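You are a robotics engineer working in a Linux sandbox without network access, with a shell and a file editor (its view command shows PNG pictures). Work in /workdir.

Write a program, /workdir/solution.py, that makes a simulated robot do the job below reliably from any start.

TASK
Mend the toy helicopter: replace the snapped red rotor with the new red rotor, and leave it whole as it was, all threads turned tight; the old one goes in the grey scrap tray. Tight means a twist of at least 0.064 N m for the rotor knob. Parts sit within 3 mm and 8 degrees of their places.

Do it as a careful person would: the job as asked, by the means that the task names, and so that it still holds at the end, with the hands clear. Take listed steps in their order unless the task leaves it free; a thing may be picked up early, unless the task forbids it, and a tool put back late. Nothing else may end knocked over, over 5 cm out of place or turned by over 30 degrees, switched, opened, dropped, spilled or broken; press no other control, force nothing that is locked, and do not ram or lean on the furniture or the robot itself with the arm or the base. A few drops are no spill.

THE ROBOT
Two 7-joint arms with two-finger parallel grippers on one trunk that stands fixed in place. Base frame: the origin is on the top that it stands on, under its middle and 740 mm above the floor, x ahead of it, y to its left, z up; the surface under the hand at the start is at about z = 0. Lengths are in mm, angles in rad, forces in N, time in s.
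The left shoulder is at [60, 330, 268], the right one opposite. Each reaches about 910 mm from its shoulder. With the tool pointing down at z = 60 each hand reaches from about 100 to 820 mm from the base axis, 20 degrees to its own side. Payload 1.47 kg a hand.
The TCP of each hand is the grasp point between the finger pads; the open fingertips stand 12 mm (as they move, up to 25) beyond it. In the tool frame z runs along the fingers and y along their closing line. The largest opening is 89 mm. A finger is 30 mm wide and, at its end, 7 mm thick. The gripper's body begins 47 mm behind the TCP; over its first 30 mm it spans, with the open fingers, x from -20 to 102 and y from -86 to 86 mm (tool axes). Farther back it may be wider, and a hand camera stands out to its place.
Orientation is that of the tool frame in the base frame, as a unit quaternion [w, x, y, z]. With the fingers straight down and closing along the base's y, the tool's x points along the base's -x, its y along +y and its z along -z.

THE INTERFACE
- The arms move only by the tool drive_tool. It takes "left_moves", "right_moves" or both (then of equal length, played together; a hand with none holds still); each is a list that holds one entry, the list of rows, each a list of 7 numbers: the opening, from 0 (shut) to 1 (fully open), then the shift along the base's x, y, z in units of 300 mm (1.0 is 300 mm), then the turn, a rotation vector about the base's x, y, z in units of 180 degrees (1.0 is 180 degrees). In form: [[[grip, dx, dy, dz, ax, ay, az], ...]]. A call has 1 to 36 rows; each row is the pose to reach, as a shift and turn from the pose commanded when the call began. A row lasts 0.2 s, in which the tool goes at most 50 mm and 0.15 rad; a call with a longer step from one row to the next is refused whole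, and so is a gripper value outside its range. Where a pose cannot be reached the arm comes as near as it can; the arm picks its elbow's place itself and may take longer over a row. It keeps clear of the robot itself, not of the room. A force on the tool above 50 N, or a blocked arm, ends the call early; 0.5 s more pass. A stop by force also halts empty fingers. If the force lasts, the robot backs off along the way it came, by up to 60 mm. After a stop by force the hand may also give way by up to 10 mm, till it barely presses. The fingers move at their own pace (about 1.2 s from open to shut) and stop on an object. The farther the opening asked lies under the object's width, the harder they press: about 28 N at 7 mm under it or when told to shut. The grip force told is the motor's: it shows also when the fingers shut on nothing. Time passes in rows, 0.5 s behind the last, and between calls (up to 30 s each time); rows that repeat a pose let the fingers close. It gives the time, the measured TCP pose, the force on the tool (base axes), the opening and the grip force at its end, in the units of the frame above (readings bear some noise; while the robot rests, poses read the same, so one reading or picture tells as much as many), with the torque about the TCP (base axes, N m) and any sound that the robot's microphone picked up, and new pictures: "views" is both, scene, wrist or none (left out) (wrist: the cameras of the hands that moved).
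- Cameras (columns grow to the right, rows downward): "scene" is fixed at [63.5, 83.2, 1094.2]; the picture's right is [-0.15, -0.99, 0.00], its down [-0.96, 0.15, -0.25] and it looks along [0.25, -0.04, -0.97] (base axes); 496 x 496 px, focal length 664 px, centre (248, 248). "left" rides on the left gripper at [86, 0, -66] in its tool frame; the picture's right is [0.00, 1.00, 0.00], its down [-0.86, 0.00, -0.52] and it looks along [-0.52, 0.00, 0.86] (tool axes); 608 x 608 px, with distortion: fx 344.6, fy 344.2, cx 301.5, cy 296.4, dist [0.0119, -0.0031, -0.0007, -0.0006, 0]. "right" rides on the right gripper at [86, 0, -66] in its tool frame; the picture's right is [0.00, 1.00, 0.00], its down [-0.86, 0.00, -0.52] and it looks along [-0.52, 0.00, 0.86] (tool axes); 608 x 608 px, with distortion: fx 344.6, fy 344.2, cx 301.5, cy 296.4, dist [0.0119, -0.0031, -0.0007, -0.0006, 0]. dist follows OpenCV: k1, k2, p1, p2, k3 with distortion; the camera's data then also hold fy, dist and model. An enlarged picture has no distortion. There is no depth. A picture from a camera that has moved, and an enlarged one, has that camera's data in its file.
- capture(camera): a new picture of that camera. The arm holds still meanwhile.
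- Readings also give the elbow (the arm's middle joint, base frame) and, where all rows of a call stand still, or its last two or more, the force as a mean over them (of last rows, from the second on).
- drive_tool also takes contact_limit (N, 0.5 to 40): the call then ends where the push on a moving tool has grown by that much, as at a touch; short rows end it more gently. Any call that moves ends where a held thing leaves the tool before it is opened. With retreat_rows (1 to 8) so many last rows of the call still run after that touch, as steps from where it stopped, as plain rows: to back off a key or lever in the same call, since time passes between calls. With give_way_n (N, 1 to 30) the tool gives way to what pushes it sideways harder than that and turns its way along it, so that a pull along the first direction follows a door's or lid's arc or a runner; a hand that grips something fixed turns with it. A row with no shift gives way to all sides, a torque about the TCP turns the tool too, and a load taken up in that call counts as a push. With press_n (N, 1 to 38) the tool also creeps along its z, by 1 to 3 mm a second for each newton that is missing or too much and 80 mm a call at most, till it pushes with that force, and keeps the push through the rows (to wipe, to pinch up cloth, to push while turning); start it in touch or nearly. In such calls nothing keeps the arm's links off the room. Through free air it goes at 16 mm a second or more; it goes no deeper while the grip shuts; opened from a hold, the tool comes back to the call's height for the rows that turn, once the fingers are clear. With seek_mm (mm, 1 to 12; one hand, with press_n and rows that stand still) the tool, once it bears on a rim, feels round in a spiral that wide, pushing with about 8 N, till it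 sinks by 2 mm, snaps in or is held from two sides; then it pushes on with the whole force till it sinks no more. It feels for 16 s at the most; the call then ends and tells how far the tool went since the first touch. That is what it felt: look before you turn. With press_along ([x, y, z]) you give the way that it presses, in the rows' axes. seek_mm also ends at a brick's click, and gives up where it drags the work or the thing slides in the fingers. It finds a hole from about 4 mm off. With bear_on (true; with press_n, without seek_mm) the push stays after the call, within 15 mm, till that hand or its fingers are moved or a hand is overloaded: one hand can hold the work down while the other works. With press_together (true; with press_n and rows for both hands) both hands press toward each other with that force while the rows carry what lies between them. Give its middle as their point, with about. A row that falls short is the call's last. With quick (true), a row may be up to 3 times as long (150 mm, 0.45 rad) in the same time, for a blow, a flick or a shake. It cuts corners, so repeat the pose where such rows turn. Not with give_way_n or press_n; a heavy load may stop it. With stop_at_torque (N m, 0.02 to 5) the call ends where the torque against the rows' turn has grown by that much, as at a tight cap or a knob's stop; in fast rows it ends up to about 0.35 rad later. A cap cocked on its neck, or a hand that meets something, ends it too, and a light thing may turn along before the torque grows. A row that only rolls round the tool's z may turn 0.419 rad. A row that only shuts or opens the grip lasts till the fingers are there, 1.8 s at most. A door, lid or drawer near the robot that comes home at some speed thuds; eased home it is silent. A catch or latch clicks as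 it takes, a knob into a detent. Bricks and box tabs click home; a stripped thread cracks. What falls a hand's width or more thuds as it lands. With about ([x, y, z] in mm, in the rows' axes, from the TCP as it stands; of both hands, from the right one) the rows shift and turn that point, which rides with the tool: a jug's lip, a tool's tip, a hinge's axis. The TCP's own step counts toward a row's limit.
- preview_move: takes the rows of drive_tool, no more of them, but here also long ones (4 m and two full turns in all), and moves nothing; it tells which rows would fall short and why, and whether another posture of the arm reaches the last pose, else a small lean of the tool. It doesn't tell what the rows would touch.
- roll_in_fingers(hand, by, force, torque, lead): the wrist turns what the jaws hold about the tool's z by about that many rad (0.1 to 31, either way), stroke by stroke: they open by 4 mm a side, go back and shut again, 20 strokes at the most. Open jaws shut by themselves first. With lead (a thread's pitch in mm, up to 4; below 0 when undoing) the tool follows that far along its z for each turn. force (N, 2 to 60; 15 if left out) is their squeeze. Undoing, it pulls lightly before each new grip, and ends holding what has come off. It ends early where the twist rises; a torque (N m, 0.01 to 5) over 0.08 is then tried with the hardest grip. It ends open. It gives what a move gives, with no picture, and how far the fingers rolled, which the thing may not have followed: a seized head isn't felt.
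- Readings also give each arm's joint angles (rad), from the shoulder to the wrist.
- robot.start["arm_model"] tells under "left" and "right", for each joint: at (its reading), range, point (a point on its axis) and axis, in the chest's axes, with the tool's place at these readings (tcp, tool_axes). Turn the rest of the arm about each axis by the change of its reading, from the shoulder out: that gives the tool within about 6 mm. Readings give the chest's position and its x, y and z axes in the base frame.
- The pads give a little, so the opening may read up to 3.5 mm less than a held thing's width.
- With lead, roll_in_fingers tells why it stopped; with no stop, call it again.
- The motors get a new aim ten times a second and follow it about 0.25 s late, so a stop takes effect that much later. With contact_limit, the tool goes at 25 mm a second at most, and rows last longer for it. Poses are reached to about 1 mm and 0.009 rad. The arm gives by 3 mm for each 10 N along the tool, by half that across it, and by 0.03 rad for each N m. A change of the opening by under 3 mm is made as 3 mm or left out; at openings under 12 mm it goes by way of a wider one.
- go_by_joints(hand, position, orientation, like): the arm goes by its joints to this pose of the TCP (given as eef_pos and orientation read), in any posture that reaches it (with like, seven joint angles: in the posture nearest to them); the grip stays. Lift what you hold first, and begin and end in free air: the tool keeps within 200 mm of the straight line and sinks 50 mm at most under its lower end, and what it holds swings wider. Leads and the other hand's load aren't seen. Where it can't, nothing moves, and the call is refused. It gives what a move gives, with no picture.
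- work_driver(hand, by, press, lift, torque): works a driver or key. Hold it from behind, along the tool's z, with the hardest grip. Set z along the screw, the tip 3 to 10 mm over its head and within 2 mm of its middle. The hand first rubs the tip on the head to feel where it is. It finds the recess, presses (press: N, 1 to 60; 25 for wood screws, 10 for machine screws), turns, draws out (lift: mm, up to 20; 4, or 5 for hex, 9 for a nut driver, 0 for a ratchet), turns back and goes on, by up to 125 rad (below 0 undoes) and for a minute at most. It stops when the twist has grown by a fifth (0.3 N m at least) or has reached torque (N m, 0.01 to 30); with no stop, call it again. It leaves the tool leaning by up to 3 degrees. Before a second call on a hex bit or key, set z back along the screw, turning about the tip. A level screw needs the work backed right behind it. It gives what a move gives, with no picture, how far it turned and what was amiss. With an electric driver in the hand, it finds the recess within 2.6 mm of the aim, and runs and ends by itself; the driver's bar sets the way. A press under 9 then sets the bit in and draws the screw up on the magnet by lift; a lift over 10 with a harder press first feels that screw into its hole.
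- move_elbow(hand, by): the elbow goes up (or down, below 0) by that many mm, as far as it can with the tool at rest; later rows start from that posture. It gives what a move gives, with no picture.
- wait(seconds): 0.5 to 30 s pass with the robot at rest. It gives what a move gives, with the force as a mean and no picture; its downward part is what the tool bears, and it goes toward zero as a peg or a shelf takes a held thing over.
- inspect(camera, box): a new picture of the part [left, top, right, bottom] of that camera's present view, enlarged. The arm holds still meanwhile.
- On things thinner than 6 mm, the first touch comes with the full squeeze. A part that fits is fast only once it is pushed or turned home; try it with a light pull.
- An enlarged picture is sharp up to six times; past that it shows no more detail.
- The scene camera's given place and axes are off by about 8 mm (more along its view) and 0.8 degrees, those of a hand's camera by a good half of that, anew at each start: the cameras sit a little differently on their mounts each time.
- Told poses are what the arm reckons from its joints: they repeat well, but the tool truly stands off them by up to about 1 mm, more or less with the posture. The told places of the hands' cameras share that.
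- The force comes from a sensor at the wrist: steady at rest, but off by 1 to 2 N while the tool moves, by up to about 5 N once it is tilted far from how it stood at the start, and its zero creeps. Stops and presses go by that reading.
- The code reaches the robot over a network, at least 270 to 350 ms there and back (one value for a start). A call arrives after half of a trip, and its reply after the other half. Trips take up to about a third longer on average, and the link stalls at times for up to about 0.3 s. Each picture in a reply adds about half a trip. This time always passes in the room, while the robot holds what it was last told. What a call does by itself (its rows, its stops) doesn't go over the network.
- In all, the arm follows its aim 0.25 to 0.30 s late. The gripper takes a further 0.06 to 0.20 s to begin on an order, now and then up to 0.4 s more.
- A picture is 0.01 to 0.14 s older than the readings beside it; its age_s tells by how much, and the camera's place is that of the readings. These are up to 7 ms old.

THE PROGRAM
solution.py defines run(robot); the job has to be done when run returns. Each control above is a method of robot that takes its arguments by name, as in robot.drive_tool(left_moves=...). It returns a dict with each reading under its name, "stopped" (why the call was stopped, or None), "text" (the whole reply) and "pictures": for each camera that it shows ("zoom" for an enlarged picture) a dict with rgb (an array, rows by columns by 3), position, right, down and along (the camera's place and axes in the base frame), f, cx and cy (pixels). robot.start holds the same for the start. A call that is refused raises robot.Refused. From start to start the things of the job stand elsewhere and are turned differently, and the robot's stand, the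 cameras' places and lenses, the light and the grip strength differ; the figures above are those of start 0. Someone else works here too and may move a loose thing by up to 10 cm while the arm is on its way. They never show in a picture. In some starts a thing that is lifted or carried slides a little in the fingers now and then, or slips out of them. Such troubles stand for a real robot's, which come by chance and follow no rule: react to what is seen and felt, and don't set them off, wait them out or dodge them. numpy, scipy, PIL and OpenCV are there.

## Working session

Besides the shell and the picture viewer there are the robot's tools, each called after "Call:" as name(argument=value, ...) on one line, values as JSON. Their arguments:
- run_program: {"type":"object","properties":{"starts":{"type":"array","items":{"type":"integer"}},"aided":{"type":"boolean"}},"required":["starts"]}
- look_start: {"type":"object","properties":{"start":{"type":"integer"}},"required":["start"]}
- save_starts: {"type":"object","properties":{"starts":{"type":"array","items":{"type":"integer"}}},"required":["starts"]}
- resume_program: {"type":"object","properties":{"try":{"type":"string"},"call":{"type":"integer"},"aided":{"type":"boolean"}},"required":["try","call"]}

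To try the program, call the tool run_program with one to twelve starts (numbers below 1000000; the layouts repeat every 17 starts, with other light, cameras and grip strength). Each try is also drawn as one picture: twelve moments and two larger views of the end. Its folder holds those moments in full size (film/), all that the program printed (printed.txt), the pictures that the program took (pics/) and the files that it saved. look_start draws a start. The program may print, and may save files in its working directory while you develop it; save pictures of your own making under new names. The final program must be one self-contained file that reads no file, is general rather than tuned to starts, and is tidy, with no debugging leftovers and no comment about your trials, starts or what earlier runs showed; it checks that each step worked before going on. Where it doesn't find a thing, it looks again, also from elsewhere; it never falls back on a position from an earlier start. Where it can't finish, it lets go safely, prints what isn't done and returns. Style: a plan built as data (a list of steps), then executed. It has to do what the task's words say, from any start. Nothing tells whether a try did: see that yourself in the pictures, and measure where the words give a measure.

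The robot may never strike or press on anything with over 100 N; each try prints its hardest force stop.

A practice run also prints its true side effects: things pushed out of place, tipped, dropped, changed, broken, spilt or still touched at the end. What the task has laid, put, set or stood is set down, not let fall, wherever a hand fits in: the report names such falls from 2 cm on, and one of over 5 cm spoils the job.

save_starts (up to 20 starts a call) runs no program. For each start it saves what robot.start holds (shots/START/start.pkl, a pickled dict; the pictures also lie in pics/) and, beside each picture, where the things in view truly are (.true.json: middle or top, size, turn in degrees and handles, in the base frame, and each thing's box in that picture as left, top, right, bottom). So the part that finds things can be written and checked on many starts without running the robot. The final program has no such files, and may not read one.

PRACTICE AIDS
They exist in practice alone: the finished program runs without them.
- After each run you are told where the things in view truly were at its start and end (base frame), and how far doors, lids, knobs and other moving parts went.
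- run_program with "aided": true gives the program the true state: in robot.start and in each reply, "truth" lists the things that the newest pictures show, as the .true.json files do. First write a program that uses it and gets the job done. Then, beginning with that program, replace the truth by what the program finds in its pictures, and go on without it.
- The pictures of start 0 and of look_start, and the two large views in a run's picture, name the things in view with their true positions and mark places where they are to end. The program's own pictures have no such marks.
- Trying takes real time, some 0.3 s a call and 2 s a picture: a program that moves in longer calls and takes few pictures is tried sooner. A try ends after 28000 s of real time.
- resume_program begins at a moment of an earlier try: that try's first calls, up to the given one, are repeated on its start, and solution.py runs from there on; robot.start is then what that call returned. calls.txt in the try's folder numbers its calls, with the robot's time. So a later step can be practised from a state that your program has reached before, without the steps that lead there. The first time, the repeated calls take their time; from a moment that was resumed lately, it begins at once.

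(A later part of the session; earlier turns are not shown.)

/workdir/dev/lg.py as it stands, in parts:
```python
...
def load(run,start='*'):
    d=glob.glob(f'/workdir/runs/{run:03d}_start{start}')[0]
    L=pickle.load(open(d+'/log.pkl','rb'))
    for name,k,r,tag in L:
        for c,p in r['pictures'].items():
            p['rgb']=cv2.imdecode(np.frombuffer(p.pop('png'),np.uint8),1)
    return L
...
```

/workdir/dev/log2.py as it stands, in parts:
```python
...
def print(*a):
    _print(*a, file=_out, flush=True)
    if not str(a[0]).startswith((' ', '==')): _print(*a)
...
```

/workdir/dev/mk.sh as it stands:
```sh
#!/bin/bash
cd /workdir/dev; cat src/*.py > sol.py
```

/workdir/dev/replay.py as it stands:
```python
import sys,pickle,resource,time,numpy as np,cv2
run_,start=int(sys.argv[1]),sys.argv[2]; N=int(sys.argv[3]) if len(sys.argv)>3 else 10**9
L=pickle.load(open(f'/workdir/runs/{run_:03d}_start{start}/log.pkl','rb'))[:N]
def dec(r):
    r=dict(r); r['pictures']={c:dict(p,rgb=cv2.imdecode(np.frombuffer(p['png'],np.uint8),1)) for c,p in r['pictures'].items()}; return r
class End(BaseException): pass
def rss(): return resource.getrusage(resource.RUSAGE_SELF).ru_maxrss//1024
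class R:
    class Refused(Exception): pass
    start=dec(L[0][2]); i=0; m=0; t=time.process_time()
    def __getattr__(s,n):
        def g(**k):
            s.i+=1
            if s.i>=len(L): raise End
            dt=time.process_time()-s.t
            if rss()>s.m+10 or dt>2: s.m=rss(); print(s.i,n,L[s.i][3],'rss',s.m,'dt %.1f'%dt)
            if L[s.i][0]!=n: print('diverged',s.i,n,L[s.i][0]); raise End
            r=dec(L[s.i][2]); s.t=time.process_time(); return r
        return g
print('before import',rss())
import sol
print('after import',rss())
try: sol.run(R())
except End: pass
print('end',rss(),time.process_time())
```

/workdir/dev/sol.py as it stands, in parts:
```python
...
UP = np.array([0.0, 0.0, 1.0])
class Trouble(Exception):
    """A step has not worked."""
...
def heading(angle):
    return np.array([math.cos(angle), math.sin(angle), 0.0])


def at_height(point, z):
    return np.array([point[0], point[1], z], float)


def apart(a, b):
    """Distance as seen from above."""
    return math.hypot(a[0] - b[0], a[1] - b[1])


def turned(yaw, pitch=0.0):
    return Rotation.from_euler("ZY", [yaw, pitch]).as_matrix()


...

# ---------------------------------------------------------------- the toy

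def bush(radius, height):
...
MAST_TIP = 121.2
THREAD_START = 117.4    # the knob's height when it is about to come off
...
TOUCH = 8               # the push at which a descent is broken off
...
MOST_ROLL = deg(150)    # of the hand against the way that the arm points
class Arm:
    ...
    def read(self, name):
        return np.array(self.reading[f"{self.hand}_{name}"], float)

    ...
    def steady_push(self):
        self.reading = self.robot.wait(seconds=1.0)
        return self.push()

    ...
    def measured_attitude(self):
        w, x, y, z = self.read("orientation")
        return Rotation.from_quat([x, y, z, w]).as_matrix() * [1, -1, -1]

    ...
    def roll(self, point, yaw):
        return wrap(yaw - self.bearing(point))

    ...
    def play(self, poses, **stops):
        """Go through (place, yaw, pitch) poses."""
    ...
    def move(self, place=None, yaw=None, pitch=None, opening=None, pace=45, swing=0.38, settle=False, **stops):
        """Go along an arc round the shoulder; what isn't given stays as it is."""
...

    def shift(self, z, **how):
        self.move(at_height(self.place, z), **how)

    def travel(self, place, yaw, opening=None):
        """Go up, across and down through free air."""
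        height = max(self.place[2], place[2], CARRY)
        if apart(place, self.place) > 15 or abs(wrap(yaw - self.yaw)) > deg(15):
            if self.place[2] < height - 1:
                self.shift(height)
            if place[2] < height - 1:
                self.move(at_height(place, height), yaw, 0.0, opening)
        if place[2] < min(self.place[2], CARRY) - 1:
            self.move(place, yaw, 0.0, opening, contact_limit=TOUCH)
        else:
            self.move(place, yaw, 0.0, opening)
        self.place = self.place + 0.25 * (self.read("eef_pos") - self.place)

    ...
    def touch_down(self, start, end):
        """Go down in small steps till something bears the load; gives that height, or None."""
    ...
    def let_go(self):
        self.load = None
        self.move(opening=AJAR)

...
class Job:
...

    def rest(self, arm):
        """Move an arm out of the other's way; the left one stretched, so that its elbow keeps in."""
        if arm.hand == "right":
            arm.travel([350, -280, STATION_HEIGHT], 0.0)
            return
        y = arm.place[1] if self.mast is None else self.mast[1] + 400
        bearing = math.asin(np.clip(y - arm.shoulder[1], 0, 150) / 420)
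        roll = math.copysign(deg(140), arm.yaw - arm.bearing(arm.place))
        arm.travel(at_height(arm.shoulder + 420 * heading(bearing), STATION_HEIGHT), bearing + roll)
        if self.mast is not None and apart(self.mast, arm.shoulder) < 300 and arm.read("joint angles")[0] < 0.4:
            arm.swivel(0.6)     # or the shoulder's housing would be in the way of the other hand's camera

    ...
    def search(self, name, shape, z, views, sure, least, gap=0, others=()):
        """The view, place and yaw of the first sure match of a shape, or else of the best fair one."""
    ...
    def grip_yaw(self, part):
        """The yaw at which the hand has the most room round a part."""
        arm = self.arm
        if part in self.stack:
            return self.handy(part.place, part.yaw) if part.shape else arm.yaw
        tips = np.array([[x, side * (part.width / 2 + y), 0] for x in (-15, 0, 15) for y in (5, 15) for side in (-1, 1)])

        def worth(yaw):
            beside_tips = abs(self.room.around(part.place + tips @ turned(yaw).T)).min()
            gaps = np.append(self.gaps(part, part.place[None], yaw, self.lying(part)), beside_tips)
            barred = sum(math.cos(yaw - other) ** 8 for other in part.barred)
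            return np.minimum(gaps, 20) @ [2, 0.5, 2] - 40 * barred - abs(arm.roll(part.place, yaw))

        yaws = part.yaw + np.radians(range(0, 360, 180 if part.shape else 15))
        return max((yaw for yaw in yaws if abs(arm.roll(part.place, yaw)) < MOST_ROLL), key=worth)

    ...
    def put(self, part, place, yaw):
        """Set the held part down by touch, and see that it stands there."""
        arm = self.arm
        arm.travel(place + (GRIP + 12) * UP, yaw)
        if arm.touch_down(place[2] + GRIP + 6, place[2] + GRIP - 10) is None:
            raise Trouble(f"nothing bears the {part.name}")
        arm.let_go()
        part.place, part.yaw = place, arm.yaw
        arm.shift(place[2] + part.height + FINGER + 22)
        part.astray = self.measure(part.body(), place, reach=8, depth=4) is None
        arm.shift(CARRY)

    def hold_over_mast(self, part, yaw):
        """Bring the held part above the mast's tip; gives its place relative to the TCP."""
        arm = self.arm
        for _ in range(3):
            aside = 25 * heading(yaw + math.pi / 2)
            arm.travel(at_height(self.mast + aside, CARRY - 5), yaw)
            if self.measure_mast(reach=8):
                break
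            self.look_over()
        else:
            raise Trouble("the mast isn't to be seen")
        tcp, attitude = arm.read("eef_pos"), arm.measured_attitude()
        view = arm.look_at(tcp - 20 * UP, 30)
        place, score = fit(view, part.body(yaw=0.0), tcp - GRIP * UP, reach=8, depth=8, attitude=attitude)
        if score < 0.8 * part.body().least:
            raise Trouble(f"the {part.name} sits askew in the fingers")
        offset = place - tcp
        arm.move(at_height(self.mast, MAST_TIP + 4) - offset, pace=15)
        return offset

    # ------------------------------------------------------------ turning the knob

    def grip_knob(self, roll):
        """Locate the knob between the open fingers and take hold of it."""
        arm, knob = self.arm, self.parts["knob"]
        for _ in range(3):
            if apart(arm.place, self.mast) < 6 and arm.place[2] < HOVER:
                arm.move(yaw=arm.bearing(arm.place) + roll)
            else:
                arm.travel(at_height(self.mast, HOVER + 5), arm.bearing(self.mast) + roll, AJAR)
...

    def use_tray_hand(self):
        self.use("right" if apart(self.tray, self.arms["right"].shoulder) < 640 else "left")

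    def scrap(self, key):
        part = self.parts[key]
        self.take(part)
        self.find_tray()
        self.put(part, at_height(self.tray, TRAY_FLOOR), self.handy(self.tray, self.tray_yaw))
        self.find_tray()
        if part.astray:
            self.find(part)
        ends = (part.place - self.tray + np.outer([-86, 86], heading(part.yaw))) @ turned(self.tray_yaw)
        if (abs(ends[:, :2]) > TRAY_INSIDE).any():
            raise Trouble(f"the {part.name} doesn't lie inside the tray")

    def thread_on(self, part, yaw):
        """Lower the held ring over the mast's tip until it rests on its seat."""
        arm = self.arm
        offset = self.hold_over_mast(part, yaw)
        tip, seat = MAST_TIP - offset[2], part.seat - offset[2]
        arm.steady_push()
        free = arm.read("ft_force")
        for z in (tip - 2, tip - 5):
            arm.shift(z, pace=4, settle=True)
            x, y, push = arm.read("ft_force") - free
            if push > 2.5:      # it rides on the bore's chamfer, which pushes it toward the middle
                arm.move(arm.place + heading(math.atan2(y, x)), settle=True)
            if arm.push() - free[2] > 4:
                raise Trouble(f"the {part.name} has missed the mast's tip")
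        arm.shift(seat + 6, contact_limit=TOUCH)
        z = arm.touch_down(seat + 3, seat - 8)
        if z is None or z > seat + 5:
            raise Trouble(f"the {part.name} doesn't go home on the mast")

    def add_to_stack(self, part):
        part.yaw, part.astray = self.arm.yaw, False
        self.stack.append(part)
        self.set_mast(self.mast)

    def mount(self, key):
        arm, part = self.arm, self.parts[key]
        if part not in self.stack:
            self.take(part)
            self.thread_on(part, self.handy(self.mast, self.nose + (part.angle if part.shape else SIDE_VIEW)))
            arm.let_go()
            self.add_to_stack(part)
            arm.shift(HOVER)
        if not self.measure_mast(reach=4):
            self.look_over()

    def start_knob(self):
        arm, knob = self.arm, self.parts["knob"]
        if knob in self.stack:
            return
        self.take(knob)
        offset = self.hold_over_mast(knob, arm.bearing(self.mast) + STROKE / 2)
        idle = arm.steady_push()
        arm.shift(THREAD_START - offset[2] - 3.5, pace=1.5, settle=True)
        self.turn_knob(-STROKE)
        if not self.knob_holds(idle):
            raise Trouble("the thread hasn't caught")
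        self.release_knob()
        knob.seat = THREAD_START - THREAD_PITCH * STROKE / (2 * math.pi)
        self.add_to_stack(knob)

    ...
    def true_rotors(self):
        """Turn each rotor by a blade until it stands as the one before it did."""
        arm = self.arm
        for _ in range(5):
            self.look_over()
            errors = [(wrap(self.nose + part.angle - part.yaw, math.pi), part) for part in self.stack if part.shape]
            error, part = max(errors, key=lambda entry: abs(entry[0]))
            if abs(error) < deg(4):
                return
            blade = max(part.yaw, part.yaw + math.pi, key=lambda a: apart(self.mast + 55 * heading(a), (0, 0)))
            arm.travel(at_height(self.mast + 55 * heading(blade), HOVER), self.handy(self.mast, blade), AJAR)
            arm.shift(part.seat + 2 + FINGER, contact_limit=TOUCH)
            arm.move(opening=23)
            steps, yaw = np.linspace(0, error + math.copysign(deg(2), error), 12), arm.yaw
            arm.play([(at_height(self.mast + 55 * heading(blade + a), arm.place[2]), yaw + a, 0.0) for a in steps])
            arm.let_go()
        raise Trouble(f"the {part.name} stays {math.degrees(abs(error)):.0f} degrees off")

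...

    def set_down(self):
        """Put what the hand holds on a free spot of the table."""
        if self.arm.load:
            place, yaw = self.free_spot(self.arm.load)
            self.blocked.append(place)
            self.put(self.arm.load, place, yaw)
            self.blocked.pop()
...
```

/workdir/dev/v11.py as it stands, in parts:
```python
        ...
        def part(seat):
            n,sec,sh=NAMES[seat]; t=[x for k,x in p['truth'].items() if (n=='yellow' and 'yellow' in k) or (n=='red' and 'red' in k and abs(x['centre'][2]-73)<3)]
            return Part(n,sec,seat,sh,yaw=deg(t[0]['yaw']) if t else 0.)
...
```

```bash
cd /workdir/dev; cat > show.py <<'E'
import sys,pickle,numpy as np
run,s,a,b=int(sys.argv[1]),sys.argv[2],int(sys.argv[3]),int(sys.argv[4]); names=sys.argv[5:]
L=pickle.load(open(f'/workdir/runs/{run:03d}_start{s}/log.pkl','rb'))
for i in range(a,b+1):
    n,k,r,t=L[i]; h='left' if 'left_moves' in k else 'right'
    T={x['name']:x for x in r.get('truth',[])}
    print(i,n[:5],'<'.join(x for x in t.split(':')[-1].split('<') if x not in('play','move','g'))[:32],*( [r[h+'_eef_pos'],'F',r[h+'_ft_force'],'T',r[h+'_ft_torque'],'w',r[h+'_grip_width']] if h+'_eef_pos' in r else []),*['| %s y%.0f t%.0f'%([int(v) for v in x['centre']],x['yaw'],x['tilt']) for nm in names for m,x in T.items() if nm in m])
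E
python3 show.py 27 27 343 349 yellow; python3 show.py 27 27 354 360 yellow;  python3 show.py 27 27 388 393 yellow; echo; python3 show.py 27 34 232 245 grey snapped; echo; python3 show.py 27 14 284 290 cream new
```

```text
343 drive hold_over_mast<thread_on<mount [272.5, 149.1, 153.6] F [0.2, 0.4, 0.0] T [-0.07, 0.01, 0.02] w 20.9 | [273, 150, 135] y39 t0
344 wait steady_push<thread_on<mount<work [272.6, 149.1, 153.5] F [0.2, 0.4, 0.1] T [-0.07, 0.01, 0.02] w 20.9 | [273, 150, 135] y39 t0
345 drive shift<thread_on<mount [272.9, 149.2, 147.0] F [0.3, 0.3, 0.2] T [-0.05, 0.04, 0.01] w 20.9 | [274, 150, 128] y39 t0
346 drive shift<thread_on<mount [273.4, 149.6, 146.8] F [-0.2, -0.7, 5.0] T [-0.08, 0.08, 0.02] w 20.9 | [274, 150, 128] y39 t0
347 drive thread_on<mount<works [273.2, 149.3, 146.8] F [0.6, 1.5, 4.8] T [-0.06, 0.01, 0.02] w 20.9 | [274, 150, 128] y39 t0
348 drive shift<ease<recover<works [272.4, 147.9, 146.5] F [0.2, 0.4, 0.3] T [-0.06, 0.02, 0.01] w 20.9 | [273, 149, 128] y39 t0
349 drive shift<recover<works<run [272.1, 148.3, 174.8] F [0.3, 0.4, -0.1] T [-0.06, 0.03, 0.02] w 20.9 | [273, 149, 156] y39 t0
354 drive hold_over_mast<thread_on<mount [272.2, 149.3, 152.8] F [0.1, 0.7, 0.3] T [-0.1, 0.02, 0.02] w 20.9 | [273, 150, 135] y39 t0
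355 wait steady_push<thread_on<mount<work [272.4, 149.0, 153.0] F [0.2, 0.4, 0.3] T [-0.07, 0.01, 0.02] w 20.9 | [273, 150, 135] y39 t0
356 drive shift<thread_on<mount [272.8, 149.1, 147.0] F [0.1, 0.6, 0.3] T [-0.08, 0.01, 0.03] w 20.9 | [273, 150, 129] y39 t0
357 drive shift<thread_on<mount [273.1, 149.5, 145.5] F [-0.5, -0.2, 4.0] T [-0.12, 0.01, 0.02] w 20.9 | [274, 150, 128] y39 t0
358 drive thread_on<mount<works [273.1, 149.5, 145.5] F [0.2, 1.1, 3.6] T [-0.08, 0.0, 0.03] w 20.9 | [274, 150, 128] y39 t0
359 drive shift<thread_on<mount [272.9, 148.7, 145.1] F [0.0, 0.6, 0.1] T [-0.09, -0.01, 0.02] w 20.9 | [274, 149, 128] y39 t3
360 drive shift<ease<recover<works [271.7, 148.4, 145.5] F [0.1, 0.6, -0.3] T [-0.09, 0.0, 0.02] w 20.9 | [272, 149, 128] y39 t3
388 drive hold_over_mast<thread_on<mount [271.8, 147.5, 154.0] F [0.0, 0.5, 0.2] T [-0.07, -0.01, 0.02] w 20.9 | [273, 149, 135] y40 t0
389 wait steady_push<thread_on<mount<work [271.6, 147.6, 154.0] F [-0.2, 0.5, 0.1] T [-0.08, -0.04, 0.02] w 20.9 | [273, 149, 135] y40 t0
390 drive shift<thread_on<mount [271.7, 147.8, 148.0] F [-0.2, 0.4, 0.1] T [-0.06, -0.05, 0.03] w 20.9 | [273, 149, 129] y40 t0
391 drive shift<thread_on<mount [271.9, 148.4, 146.9] F [-1.2, -1.0, 4.4] T [-0.13, -0.02, 0.02] w 20.9 | [273, 150, 128] y40 t0
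392 drive thread_on<mount<works [271.3, 147.4, 144.9] F [0.0, 0.6, 0.2] T [-0.09, 0.0, 0.02] w 20.9 | [273, 149, 125] y40 t0
393 drive shift<thread_on<mount [270.7, 147.0, 131.2] F [-0.2, 0.5, 0.2] T [-0.07, -0.05, 0.01] w 20.9 | [272, 148, 112] y40 t0

232 drive travel<views<search<find_tray [347.8, 228.3, 269.8] F [0.1, 0.0, 0.0] T [0.01, 0.03, 0.0] w 20.7 | [347, 234, 10] y-98 t0 | [363, 226, 249] y171 t4
233 captu look<views<search<find_tray<scra | [347, 234, 10] y-98 t0 | [363, 226, 249] y171 t4
234 drive travel<put<scrap [352.5, 234.1, 270.0] F [0.2, 0.0, 0.1] T [0.01, 0.04, -0.01] w 20.7 | [347, 234, 10] y-98 t0 | [354, 249, 250] y-98 t5
235 drive travel<put<scrap [352.1, 234.1, 42.6] F [0.4, 0.0, 0.2] T [0.01, 0.07, 0.0] w 20.7 | [347, 234, 10] y-98 t0 | [354, 249, 23] y-98 t5
236 wait steady_push<touch_down<put<scrap [352.2, 234.2, 43.0] F [0.3, 0.1, 0.5] T [-0.03, 0.05, 0.0] w 20.7 | [347, 234, 10] y-98 t0 | [354, 249, 23] y-98 t5
237 drive shift<touch_down<put [352.3, 234.6, 37.7] F [0.4, 0.1, 0.3] T [-0.01, 0.07, -0.01] w 20.7 | [347, 234, 10] y-98 t0 | [354, 249, 18] y-98 t5
238 drive shift<touch_down<put [352.2, 234.2, 35.3] F [0.4, 0.1, 0.1] T [-0.02, 0.07, -0.01] w 20.7 | [347, 234, 10] y-98 t0 | [354, 249, 15] y-98 t5
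239 drive shift<touch_down<put [352.3, 234.4, 34.6] F [0.4, 0.0, 0.2] T [0.0, 0.07, 0.0] w 20.7 | [347, 234, 10] y-98 t0 | [354, 249, 14] y-98 t5
240 drive shift<touch_down<put [352.1, 234.2, 33.1] F [0.4, 0.1, 0.2] T [-0.02, 0.06, 0.0] w 20.7 | [347, 234, 10] y-98 t0 | [354, 249, 13] y-98 t5
241 drive shift<touch_down<put [352.0, 234.4, 31.1] F [0.3, -0.1, 0.1] T [0.02, 0.05, 0.0] w 20.7 | [347, 234, 10] y-98 t0 | [353, 249, 11] y-98 t5
242 drive shift<touch_down<put [351.8, 234.0, 30.7] F [0.3, 0.4, 2.3] T [0.03, 0.04, 0.0] w 20.7 | [347, 234, 10] y-98 t0 | [353, 249, 11] y-98 t5
243 drive shift<ease<touch_down [351.8, 234.0, 30.7] F [0.2, -0.2, 3.0] T [0.04, 0.06, 0.0] w 20.7 | [347, 234, 10] y-98 t0 | [353, 249, 11] y-98 t5
244 drive let_go<put<scrap [351.6, 233.7, 29.6] F [0.2, 0.1, 0.4] T [-0.02, 0.04, 0.0] w 43.9 | [342, 235, 10] y-96 t0 | [348, 249, 11] y-96 t0
245 drive shift<put<scrap [352.3, 234.2, 64.6] F [0.2, -0.1, 0.3] T [0.03, 0.04, -0.01] w 43.9 | [342, 235, 10] y-96 t0 | [348, 249, 11] y-96 t0

284 drive travel<sight<locate<take [361.7, -44.4, 63.1] F [0.6, 0.0, 0.3] T [0.02, 0.11, 0.01] w 44.5 | [320, -52, 7] y-91 t0 | [361, -47, 11] y-91 t0
285 inspe look_at<measure<sight<locate<tak | [320, -52, 7] y-91 t0 | [361, -47, 11] y-91 t0
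286 captu look<sight<locate<take<mount | [320, -52, 7] y-91 t0 | [361, -47, 11] y-91 t0
287 drive close_on<take<mount [361.0, -46.3, 63.3] F [0.7, 0.4, 0.5] T [-0.04, 0.12, 0.0] w 32.4 | [320, -52, 7] y-91 t0 | [361, -47, 11] y-91 t0
288 drive shift<close_on<take [361.6, -46.6, 31.4] F [0.7, 0.1, 1.0] T [0.02, 0.1, 0.0] w 32.4 | [320, -52, 7] y-91 t0 | [361, -47, 11] y-91 t0
289 drive close_on<take<mount [361.7, -46.6, 31.9] F [1.0, 0.0, 2.1] T [-0.03, 0.09, 0.0] w 20.7 | [315, -51, 7] y-91 t0 | [361, -47, 11] y-91 t0
290 drive shift<lift<take<mount [361.6, -46.3, 175.5] F [0.6, 0.1, 0.0] T [0.0, 0.1, 0.0] w 20.7 | [315, -51, 7] y-91 t0 | [361, -47, 155] y-91 t0
```

```bash
cd /workdir/dev; cat > st.py <<'E'
import sys,pickle,glob,re,math,numpy as np
np.set_printoptions(suppress=True,precision=1)
names={'mount the new rotor':('new red rotor',7),'mount the spacer':('rotor spacer',8),'mount the yellow rotor':('yellow rotor',7),'start the knob on its thread':('rotor knob',7.7)}
for run in map(int,sys.argv[1:]):
  for d in sorted(glob.glob(f'/workdir/runs/{run:03d}_start*')):
    try: L=pickle.load(open(d+'/log.pkl','rb'))
    except: continue
    out=[]
    for l in open(d+'/trace.txt'):
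        if 'hold_over_mast' not in l: continue
        i=int(l.split()[0]); off=np.array(eval(re.search(r'\[.*?\]',l).group(0)))
        n,k,r,t=L[i]; nm,h=names[t.split(':')[0]]
        zs=[];ls=[];F=[]
        w,x,y,z=r['right_orientation']; ax=np.array([2*x*x-1,2*x*y])
        for j in range(i-4,i+3):
            rr=L[j][2]
            if 'right_eef_pos' not in rr: continue
            T={x['name']:x for x in rr.get('truth',[])}
            if nm in T and j!=i-4: c=np.array(T[nm]['centre'])-rr['right_eef_pos']; zs.append(c[2]-h); ls.append(c[:2]@ax)
        push=max(L[j][2]['right_ft_force'][2] for j in range(i+1,i+4))
        if zs: out.append('%s z%.1f dz%+.1f dx%+.1f F%.0f'%(nm.split()[-1 if nm[0]=='r' else 0][:3],np.mean(zs),off[2]-np.mean(zs),off[:2]@ax-np.mean(ls),push))
    print(d[-11:],' | '.join(out))
E
python3 st.py 21 22 27
```

```text
021_start10 new z-27.0 dz-0.5 dx-0.4 F-0 | spa z-27.3 dz-0.7 dx-1.0 F0 | yel z-27.7 dz-0.3 dx-0.8 F-0 | kno z-27.2 dz-0.7 dx+0.1 F4
021_start14 
021_start17 new z-27.5 dz-0.5 dx-0.1 F1 | spa z-27.3 dz-0.5 dx-0.1 F2 | yel z-26.9 dz+0.0 dx+0.0 F1 | kno z-27.4 dz+0.2 dx-0.6 F7
021_start21 new z-27.3 dz+0.1 dx-0.3 F-0 | spa z-27.2 dz-0.1 dx-1.5 F-0 | yel z-27.3 dz-0.7 dx-1.0 F-0 | kno z-27.1 dz-0.7 dx-0.9 F4
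022_start13 new z-28.0 dz+2.2 dx+1.4 F-0 | spa z-27.1 dz+1.5 dx+0.9 F0 | yel z-23.8 dz+0.6 dx+0.7 F-0 | kno z-26.7 dz-0.4 dx-0.4 F6
022_start14 new z-27.3 dz-0.2 dx+0.5 F0
022_start15 new z-27.0 dz-0.1 dx-0.9 F-0 | spa z-27.1 dz-0.1 dx+0.5 F-0 | yel z-27.2 dz+0.2 dx+0.2 F-0 | kno z-27.7 dz+0.2 dx-0.3 F6
022_start18 new z-24.9 dz-0.4 dx-0.2 F-0 | spa z-27.4 dz-1.2 dx-1.3 F4 | yel z-27.2 dz-1.3 dx-2.1 F-0 | kno z-27.1 dz-0.4 dx-0.7 F4
022_start19 new z-27.0 dz-0.2 dx+0.2 F-0 | spa z-27.4 dz-0.8 dx-0.9 F4 | yel z-27.5 dz-0.1 dx+0.2 F-0 | kno z-27.3 dz+0.1 dx+0.2 F5
022_start20 new z-27.6 dz-0.4 dx-1.0 F0 | spa z-26.8 dz-0.8 dx-1.3 F0 | yel z-27.2 dz-0.6 dx-1.3 F0 | kno z-27.8 dz-0.6 dx-0.1 F5
022_start22 new z-27.1 dz-0.0 dx-1.1 F0 | spa z-26.8 dz-0.4 dx-1.6 F0 | yel z-25.2 dz+0.3 dx-1.7 F0 | kno z-26.0 dz+0.1 dx+0.3 F6
022_start23 new z-27.4 dz-1.0 dx-0.0 F1 | spa z-26.7 dz+0.1 dx+1.2 F1 | yel z-27.1 dz-0.6 dx-0.1 F1 | kno z-27.0 dz-0.8 dx-0.4 F5
022_start24 new z-27.7 dz-0.8 dx-1.1 F0 | spa z-26.8 dz-0.7 dx-0.1 F0 | yel z-27.1 dz-0.8 dx+0.4 F0 | kno z-26.9 dz-0.4 dx-0.3 F8
027_start14 new z-27.8 dz-0.4 dx-0.1 F0 | spa z-27.5 dz-0.7 dx+0.2 F0 | yel z-27.5 dz-1.2 dx+0.4 F4 | kno z-27.2 dz-0.3 dx+0.3 F6
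027_start25 new z-27.2 dz-0.7 dx-0.6 F0 | spa z-27.2 dz-0.3 dx-0.6 F1 | yel z-27.6 dz+0.3 dx-0.2 F0 | kno z-27.3 dz-0.2 dx-0.6 F6
027_start26 new z-26.8 dz-0.8 dx+0.2 F4 | spa z-27.3 dz-0.7 dx-0.9 F1 | yel z-27.7 dz+0.2 dx+0.3 F0 | kno z-27.6 dz-0.2 dx-0.6 F4
027_start27 new z-25.4 dz-2.0 dx-0.9 F3 | spa z-25.6 dz-2.2 dx-1.5 F0 | yel z-25.8 dz-2.4 dx-2.2 F5 | yel z-25.2 dz-2.8 dx-2.2 F4 | yel z-26.1 dz-2.7 dx-2.1 F4 | kno z-26.2 dz-0.3 dx-0.5 F5
027_start28 new z-27.1 dz-0.1 dx+0.3 F0 | spa z-26.3 dz-0.7 dx-2.1 F5 | yel z-27.2 dz-0.0 dx-2.0 F0 | kno z-27.2 dz-0.8 dx-2.1 F5
027_start29 new z-27.4 dz+0.2 dx-0.8 F-0 | spa z-26.7 dz-0.0 dx-1.2 F1 | yel z-26.9 dz-0.2 dx-0.4 F-0 | kno z-27.1 dz-0.2 dx-0.2 F4
027_start31 new z-27.1 dz+0.2 dx-0.5 F-0 | spa z-26.9 dz-1.1 dx-0.2 F-1 | yel z-27.1 dz-0.3 dx+0.6 F-0 | kno z-27.3 dz-0.2 dx+0.7 F6
027_start33 new z-24.8 dz-0.3 dx-1.6 F0 | spa z-27.4 dz-0.5 dx-1.5 F-0 | yel z-27.7 dz-0.0 dx-0.9 F0 | kno z-27.6 dz-0.5 dx+0.1 F4
027_start34 new z-27.0 dz+0.4 dx+0.5 F0 | spa z-24.9 dz+0.3 dx+0.7 F0 | yel z-27.3 dz+0.3 dx+1.1 F0 | kno z-27.9 dz-0.2 dx-1.4 F6
```

```bash
cd /workdir/dev; cat > ed.py <<'E'
def edit(p,*pairs):
    s=open(p).read()
    for a,b in pairs:
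        assert s.count(a)==1,(a,s.count(a))
        s=s.replace(a,b)
    open(p,'w').write(s)
E
python3 - <<'E'
from ed import edit
s=open('src/70_job.py').read()
a=s.index('    def thread_on(self'); b=s.index('    def add_to_stack')
s=s[:a]+s[b:]
a=s.index('    def add_to_stack'); b=s.index('    def mount(self')
add=s[a:b]; s=s[:a]+s[b:]
a=s.index('    def use_tray_hand'); b=s.index('    def scrap(')
tray=s[a:b]; s=s[:a]+s[b:]
s=s.replace('''    def rest(self, arm):''',tray+'''    def rest(self, arm):''')
a=s.index('    def set_down(self)'); down=s[a:].rstrip()+'\n\n'; s=s[:a].rstrip()+'\n\n\n'
s=s.replace('    def hold_over_mast(self',down+'    # ------------------------------------------------------------ onto the mast\n\n    def hold_over_mast(self')
s=s.replace('''    # ------------------------------------------------------------ turning the knob
''','''    def feel_in(self, part, tip, depths, most):
        """Lower the held part over the tip in stages, giving way where the chamfer of its bore pushes it."""
        arm = self.arm
        arm.steady_push()
        free = arm.read("ft_force")
        for _ in range(5):
            for depth in depths:
                arm.shift(tip - depth, pace=2, settle=True)
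                x, y, push = arm.read("ft_force") - free
                if push > most:
                    break
            else:
                return free[2]
            arm.shift(tip + 3)
            arm.move(arm.place + heading(math.atan2(y, x)))
        raise Trouble(f"the {part.name} has missed the mast's tip")

    def thread_on(self, part, yaw):
        """Lower the held ring over the mast's tip until it rests on its seat."""
        arm = self.arm
        offset = self.hold_over_mast(part, yaw)
        self.feel_in(part, MAST_TIP - offset[2], depths=(2, 5, 8), most=2.5)
        seat = part.seat - offset[2]
        arm.shift(seat + 6, contact_limit=TOUCH)
        z = arm.touch_down(seat + 3, seat - 8)
        if z is None or z > seat + 5:
            raise Trouble(f"the {part.name} doesn't go home on the mast")

'''+add+'''    # ------------------------------------------------------------ turning the knob
''')
open('src/70_job.py','w').write(s)
edit('src/70_job.py',
('''        idle = arm.steady_push()
        arm.shift(THREAD_START - offset[2] - 3.5, pace=1.5, settle=True)
''','''        idle = self.feel_in(knob, MAST_TIP - offset[2], depths=(3, MAST_TIP - THREAD_START + 3.5), most=13)
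'''),
('''            raise Trouble(f"nothing bears the {part.name}")
        arm.let_go()
''','''            raise Trouble(f"nothing bears the {part.name}")
        arm.shift(arm.place[2] + 1)     # so that no fingertip drags on the ground
        arm.let_go()
'''))
E
./mk.sh; awk 'length>120{print FILENAME":"FNR": "length}' src/*.py; python3 -m pyflakes sol.py 2>&1 | head; python3 - <<'E'
import re,ast
s=open('/workdir/dev/sol.py').read(); t=ast.parse(s)
names=set()
for n in ast.walk(t):
    if isinstance(n,(ast.FunctionDef,ast.ClassDef)): names.add(n.name)
for n in t.body:
    if isinstance(n,ast.Assign): names|={x.id for x in n.targets if isinstance(x,ast.Name)}
print([n for n in names if len(re.findall(r'\b'+n+r'\b',s))<2])
print([a for a in set(re.findall(r'self\.(\w+)',s)) if len(re.findall(r'\.'+a+r'\b',s))<2 and 'def '+a not in s])
print(len(s.splitlines()), re.findall(r'\n{4,}',s).__len__())
E
grep -n 'pitch' sol.py | cut -c1-130
```

```text
src/60_arm.py:85: 123
src/70_job.py:247: 121
python3.13: No module named pyflakes
[]
['faint', 'blades']
1252 1
39:def turned(yaw, pitch=0.0):
40:    return Rotation.from_euler("ZY", [yaw, pitch]).as_matrix()
435:        self.place, self.attitude, self.pitch = self.read("eef_pos"), self.measured_attitude(), 0.0
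448:        """Go through (place, yaw, pitch) poses."""
450:                 *Rotation.from_matrix(turned(yaw, pitch) @ self.attitude.T).as_rotvec() / math.pi]
451:                for place, yaw, pitch in poses]
453:        self.place, self.yaw, self.pitch = poses[-1]
454:        self.attitude = turned(self.yaw, self.pitch)
469:    def move(self, place=None, yaw=None, pitch=None, opening=None, pace=45, swing=0.38, settle=False, **stops):
473:        pitch = self.pitch if pitch is None else pitch
475:        start = np.array([apart(self.place, self.shoulder), self.bearing(self.place), self.place[2], self.yaw, self.pitch])
476:        change = np.array([apart(place, self.shoulder), self.bearing(place), place[2], yaw, pitch]) - start
478:        only_rolls = way == 0 and pitch == 0 and np.allclose(self.attitude, turned(self.yaw))
482:        poses[-1:] = [(place, yaw, pitch)] * (3 if settle else 1)
```

```bash
cd /workdir/dev; python3 - <<'E'
from ed import edit
edit('src/10_head.py',('''def turned(yaw, pitch=0.0):
    return Rotation.from_euler("ZY", [yaw, pitch]).as_matrix()''','''def turned(yaw):
    return Rotation.from_rotvec(yaw * UP).as_matrix()'''),
('''# ---------------------------------------------------------------- the toy
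''','''# ---------------------------------------------------------------- the toy
'''))
s=open('src/60_arm.py').read()
a=s.index('    def move(self'); b=s.index('    def shift(self')
s=s[:a]+'''    def move(self, place=None, yaw=None, opening=None, pace=45, swing=0.38, settle=False, **stops):
        """Go along an arc round the shoulder, by pace and swing a row; what isn't given stays as it is."""
        place = self.place if place is None else np.array(place, float)
        yaw = self.yaw if yaw is None else self.bearing(place) + np.clip(self.roll(place, yaw), -MOST_ROLL, MOST_ROLL)
        self.opening = self.opening if opening is None else opening
        start = np.array([apart(self.place, self.shoulder), self.bearing(self.place), self.place[2], self.yaw])
        change = np.array([apart(place, self.shoulder), self.bearing(place), place[2], yaw]) - start
        way = math.hypot(change[0], change[1] * (start[0] + max(change[0], 0)), change[2])
        only_rolls = way == 0 and np.allclose(self.attitude, turned(self.yaw))
        count = math.ceil(max(0.1, way / pace, abs(change[3]) / (swing if only_rolls else min(swing, 0.13))))
        poses = [(at_height(self.shoulder + radius * heading(bearing), z), angle)
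                 for radius, bearing, z, angle in (start + change * (i + 1) / count for i in range(count))]
        poses[-1:] = [(place, yaw)] * (3 if settle else 1)
        for first in range(0, len(poses), 36):
            self.play(poses[first:first + 36], **stops)

'''+s[b:]
open('src/60_arm.py','w').write(s)
edit('src/60_arm.py',
('self.place, self.attitude, self.pitch = self.read("eef_pos"), self.measured_attitude(), 0.0','self.place, self.attitude = self.read("eef_pos"), self.measured_attitude()'),
('"""Go through (place, yaw, pitch) poses."""','"""Go through (place, yaw) poses, and see that the hand arrives with its load."""'),
('turned(yaw, pitch) @','turned(yaw) @'),('for place, yaw, pitch in poses]','for place, yaw in poses]'),
('self.place, self.yaw, self.pitch = poses[-1]','self.place, self.yaw = poses[-1]'),('turned(self.yaw, self.pitch)','turned(self.yaw)'),
('self.move(at_height(place, height), yaw, 0.0, opening)','self.move(at_height(place, height), yaw, opening)'),
('self.move(place, yaw, 0.0, opening, contact_limit=TOUCH)','self.move(place, yaw, opening, contact_limit=TOUCH)'),
('self.move(place, yaw, 0.0, opening)','self.move(place, yaw, opening)'))
edit('src/70_job.py',('yaw + a, 0.0) for a in steps])','yaw + a) for a in steps])'),
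('''        tips = np.array([[x, side * (part.width / 2 + y), 0] for x in (-15, 0, 15) for y in (5, 15) for side in (-1, 1)])
''','''        tips = np.array([[x, y + math.copysign(part.width / 2, y), 0] for x in (-15, 0, 15) for y in (-15, -5, 5, 15)])
'''))
import glob,re
for f in glob.glob('src/*.py'):
    s=open(f).read().strip('\n')+'\n'+('' if f.endswith('80_plan.py') else '\n\n'); open(f,'w').write(s)
E
./mk.sh; awk 'length>120{print FILENAME":"FNR": "length}' src/*.py; grep -n 'pitch\|0\.0, opening\|\.move(.*, .*, [^a-z]' sol.py; grep -n '\.move(' sol.py | cut -c1-140 | grep -v 'opening=\|yaw=' ; cat sol.py log2.py > ../solution.py; python3 replay.py 27 29 | tail -3
```

```text
484:        self.move(at_height(self.place, z), **how)
484:        self.move(at_height(self.place, z), **how)
493:                self.move(at_height(place, height), yaw, opening)
495:            self.move(place, yaw, opening, contact_limit=TOUCH)
497:            self.move(place, yaw, opening)
913:        arm.move(at_height(self.mast, MAST_TIP + 4) - offset, pace=15)
930:            arm.move(arm.place + heading(math.atan2(y, x)))
967:        arm.move(at_height(place, arm.place[2]))
1148:            arm.move(arm.place + self.home - self.mast, arm.yaw + error, pace=4, swing=0.08)
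get clear: the right hand falls short of [140. -80.  28.]
diverged 173 drive_tool inspect
end 225 13.380374769
```

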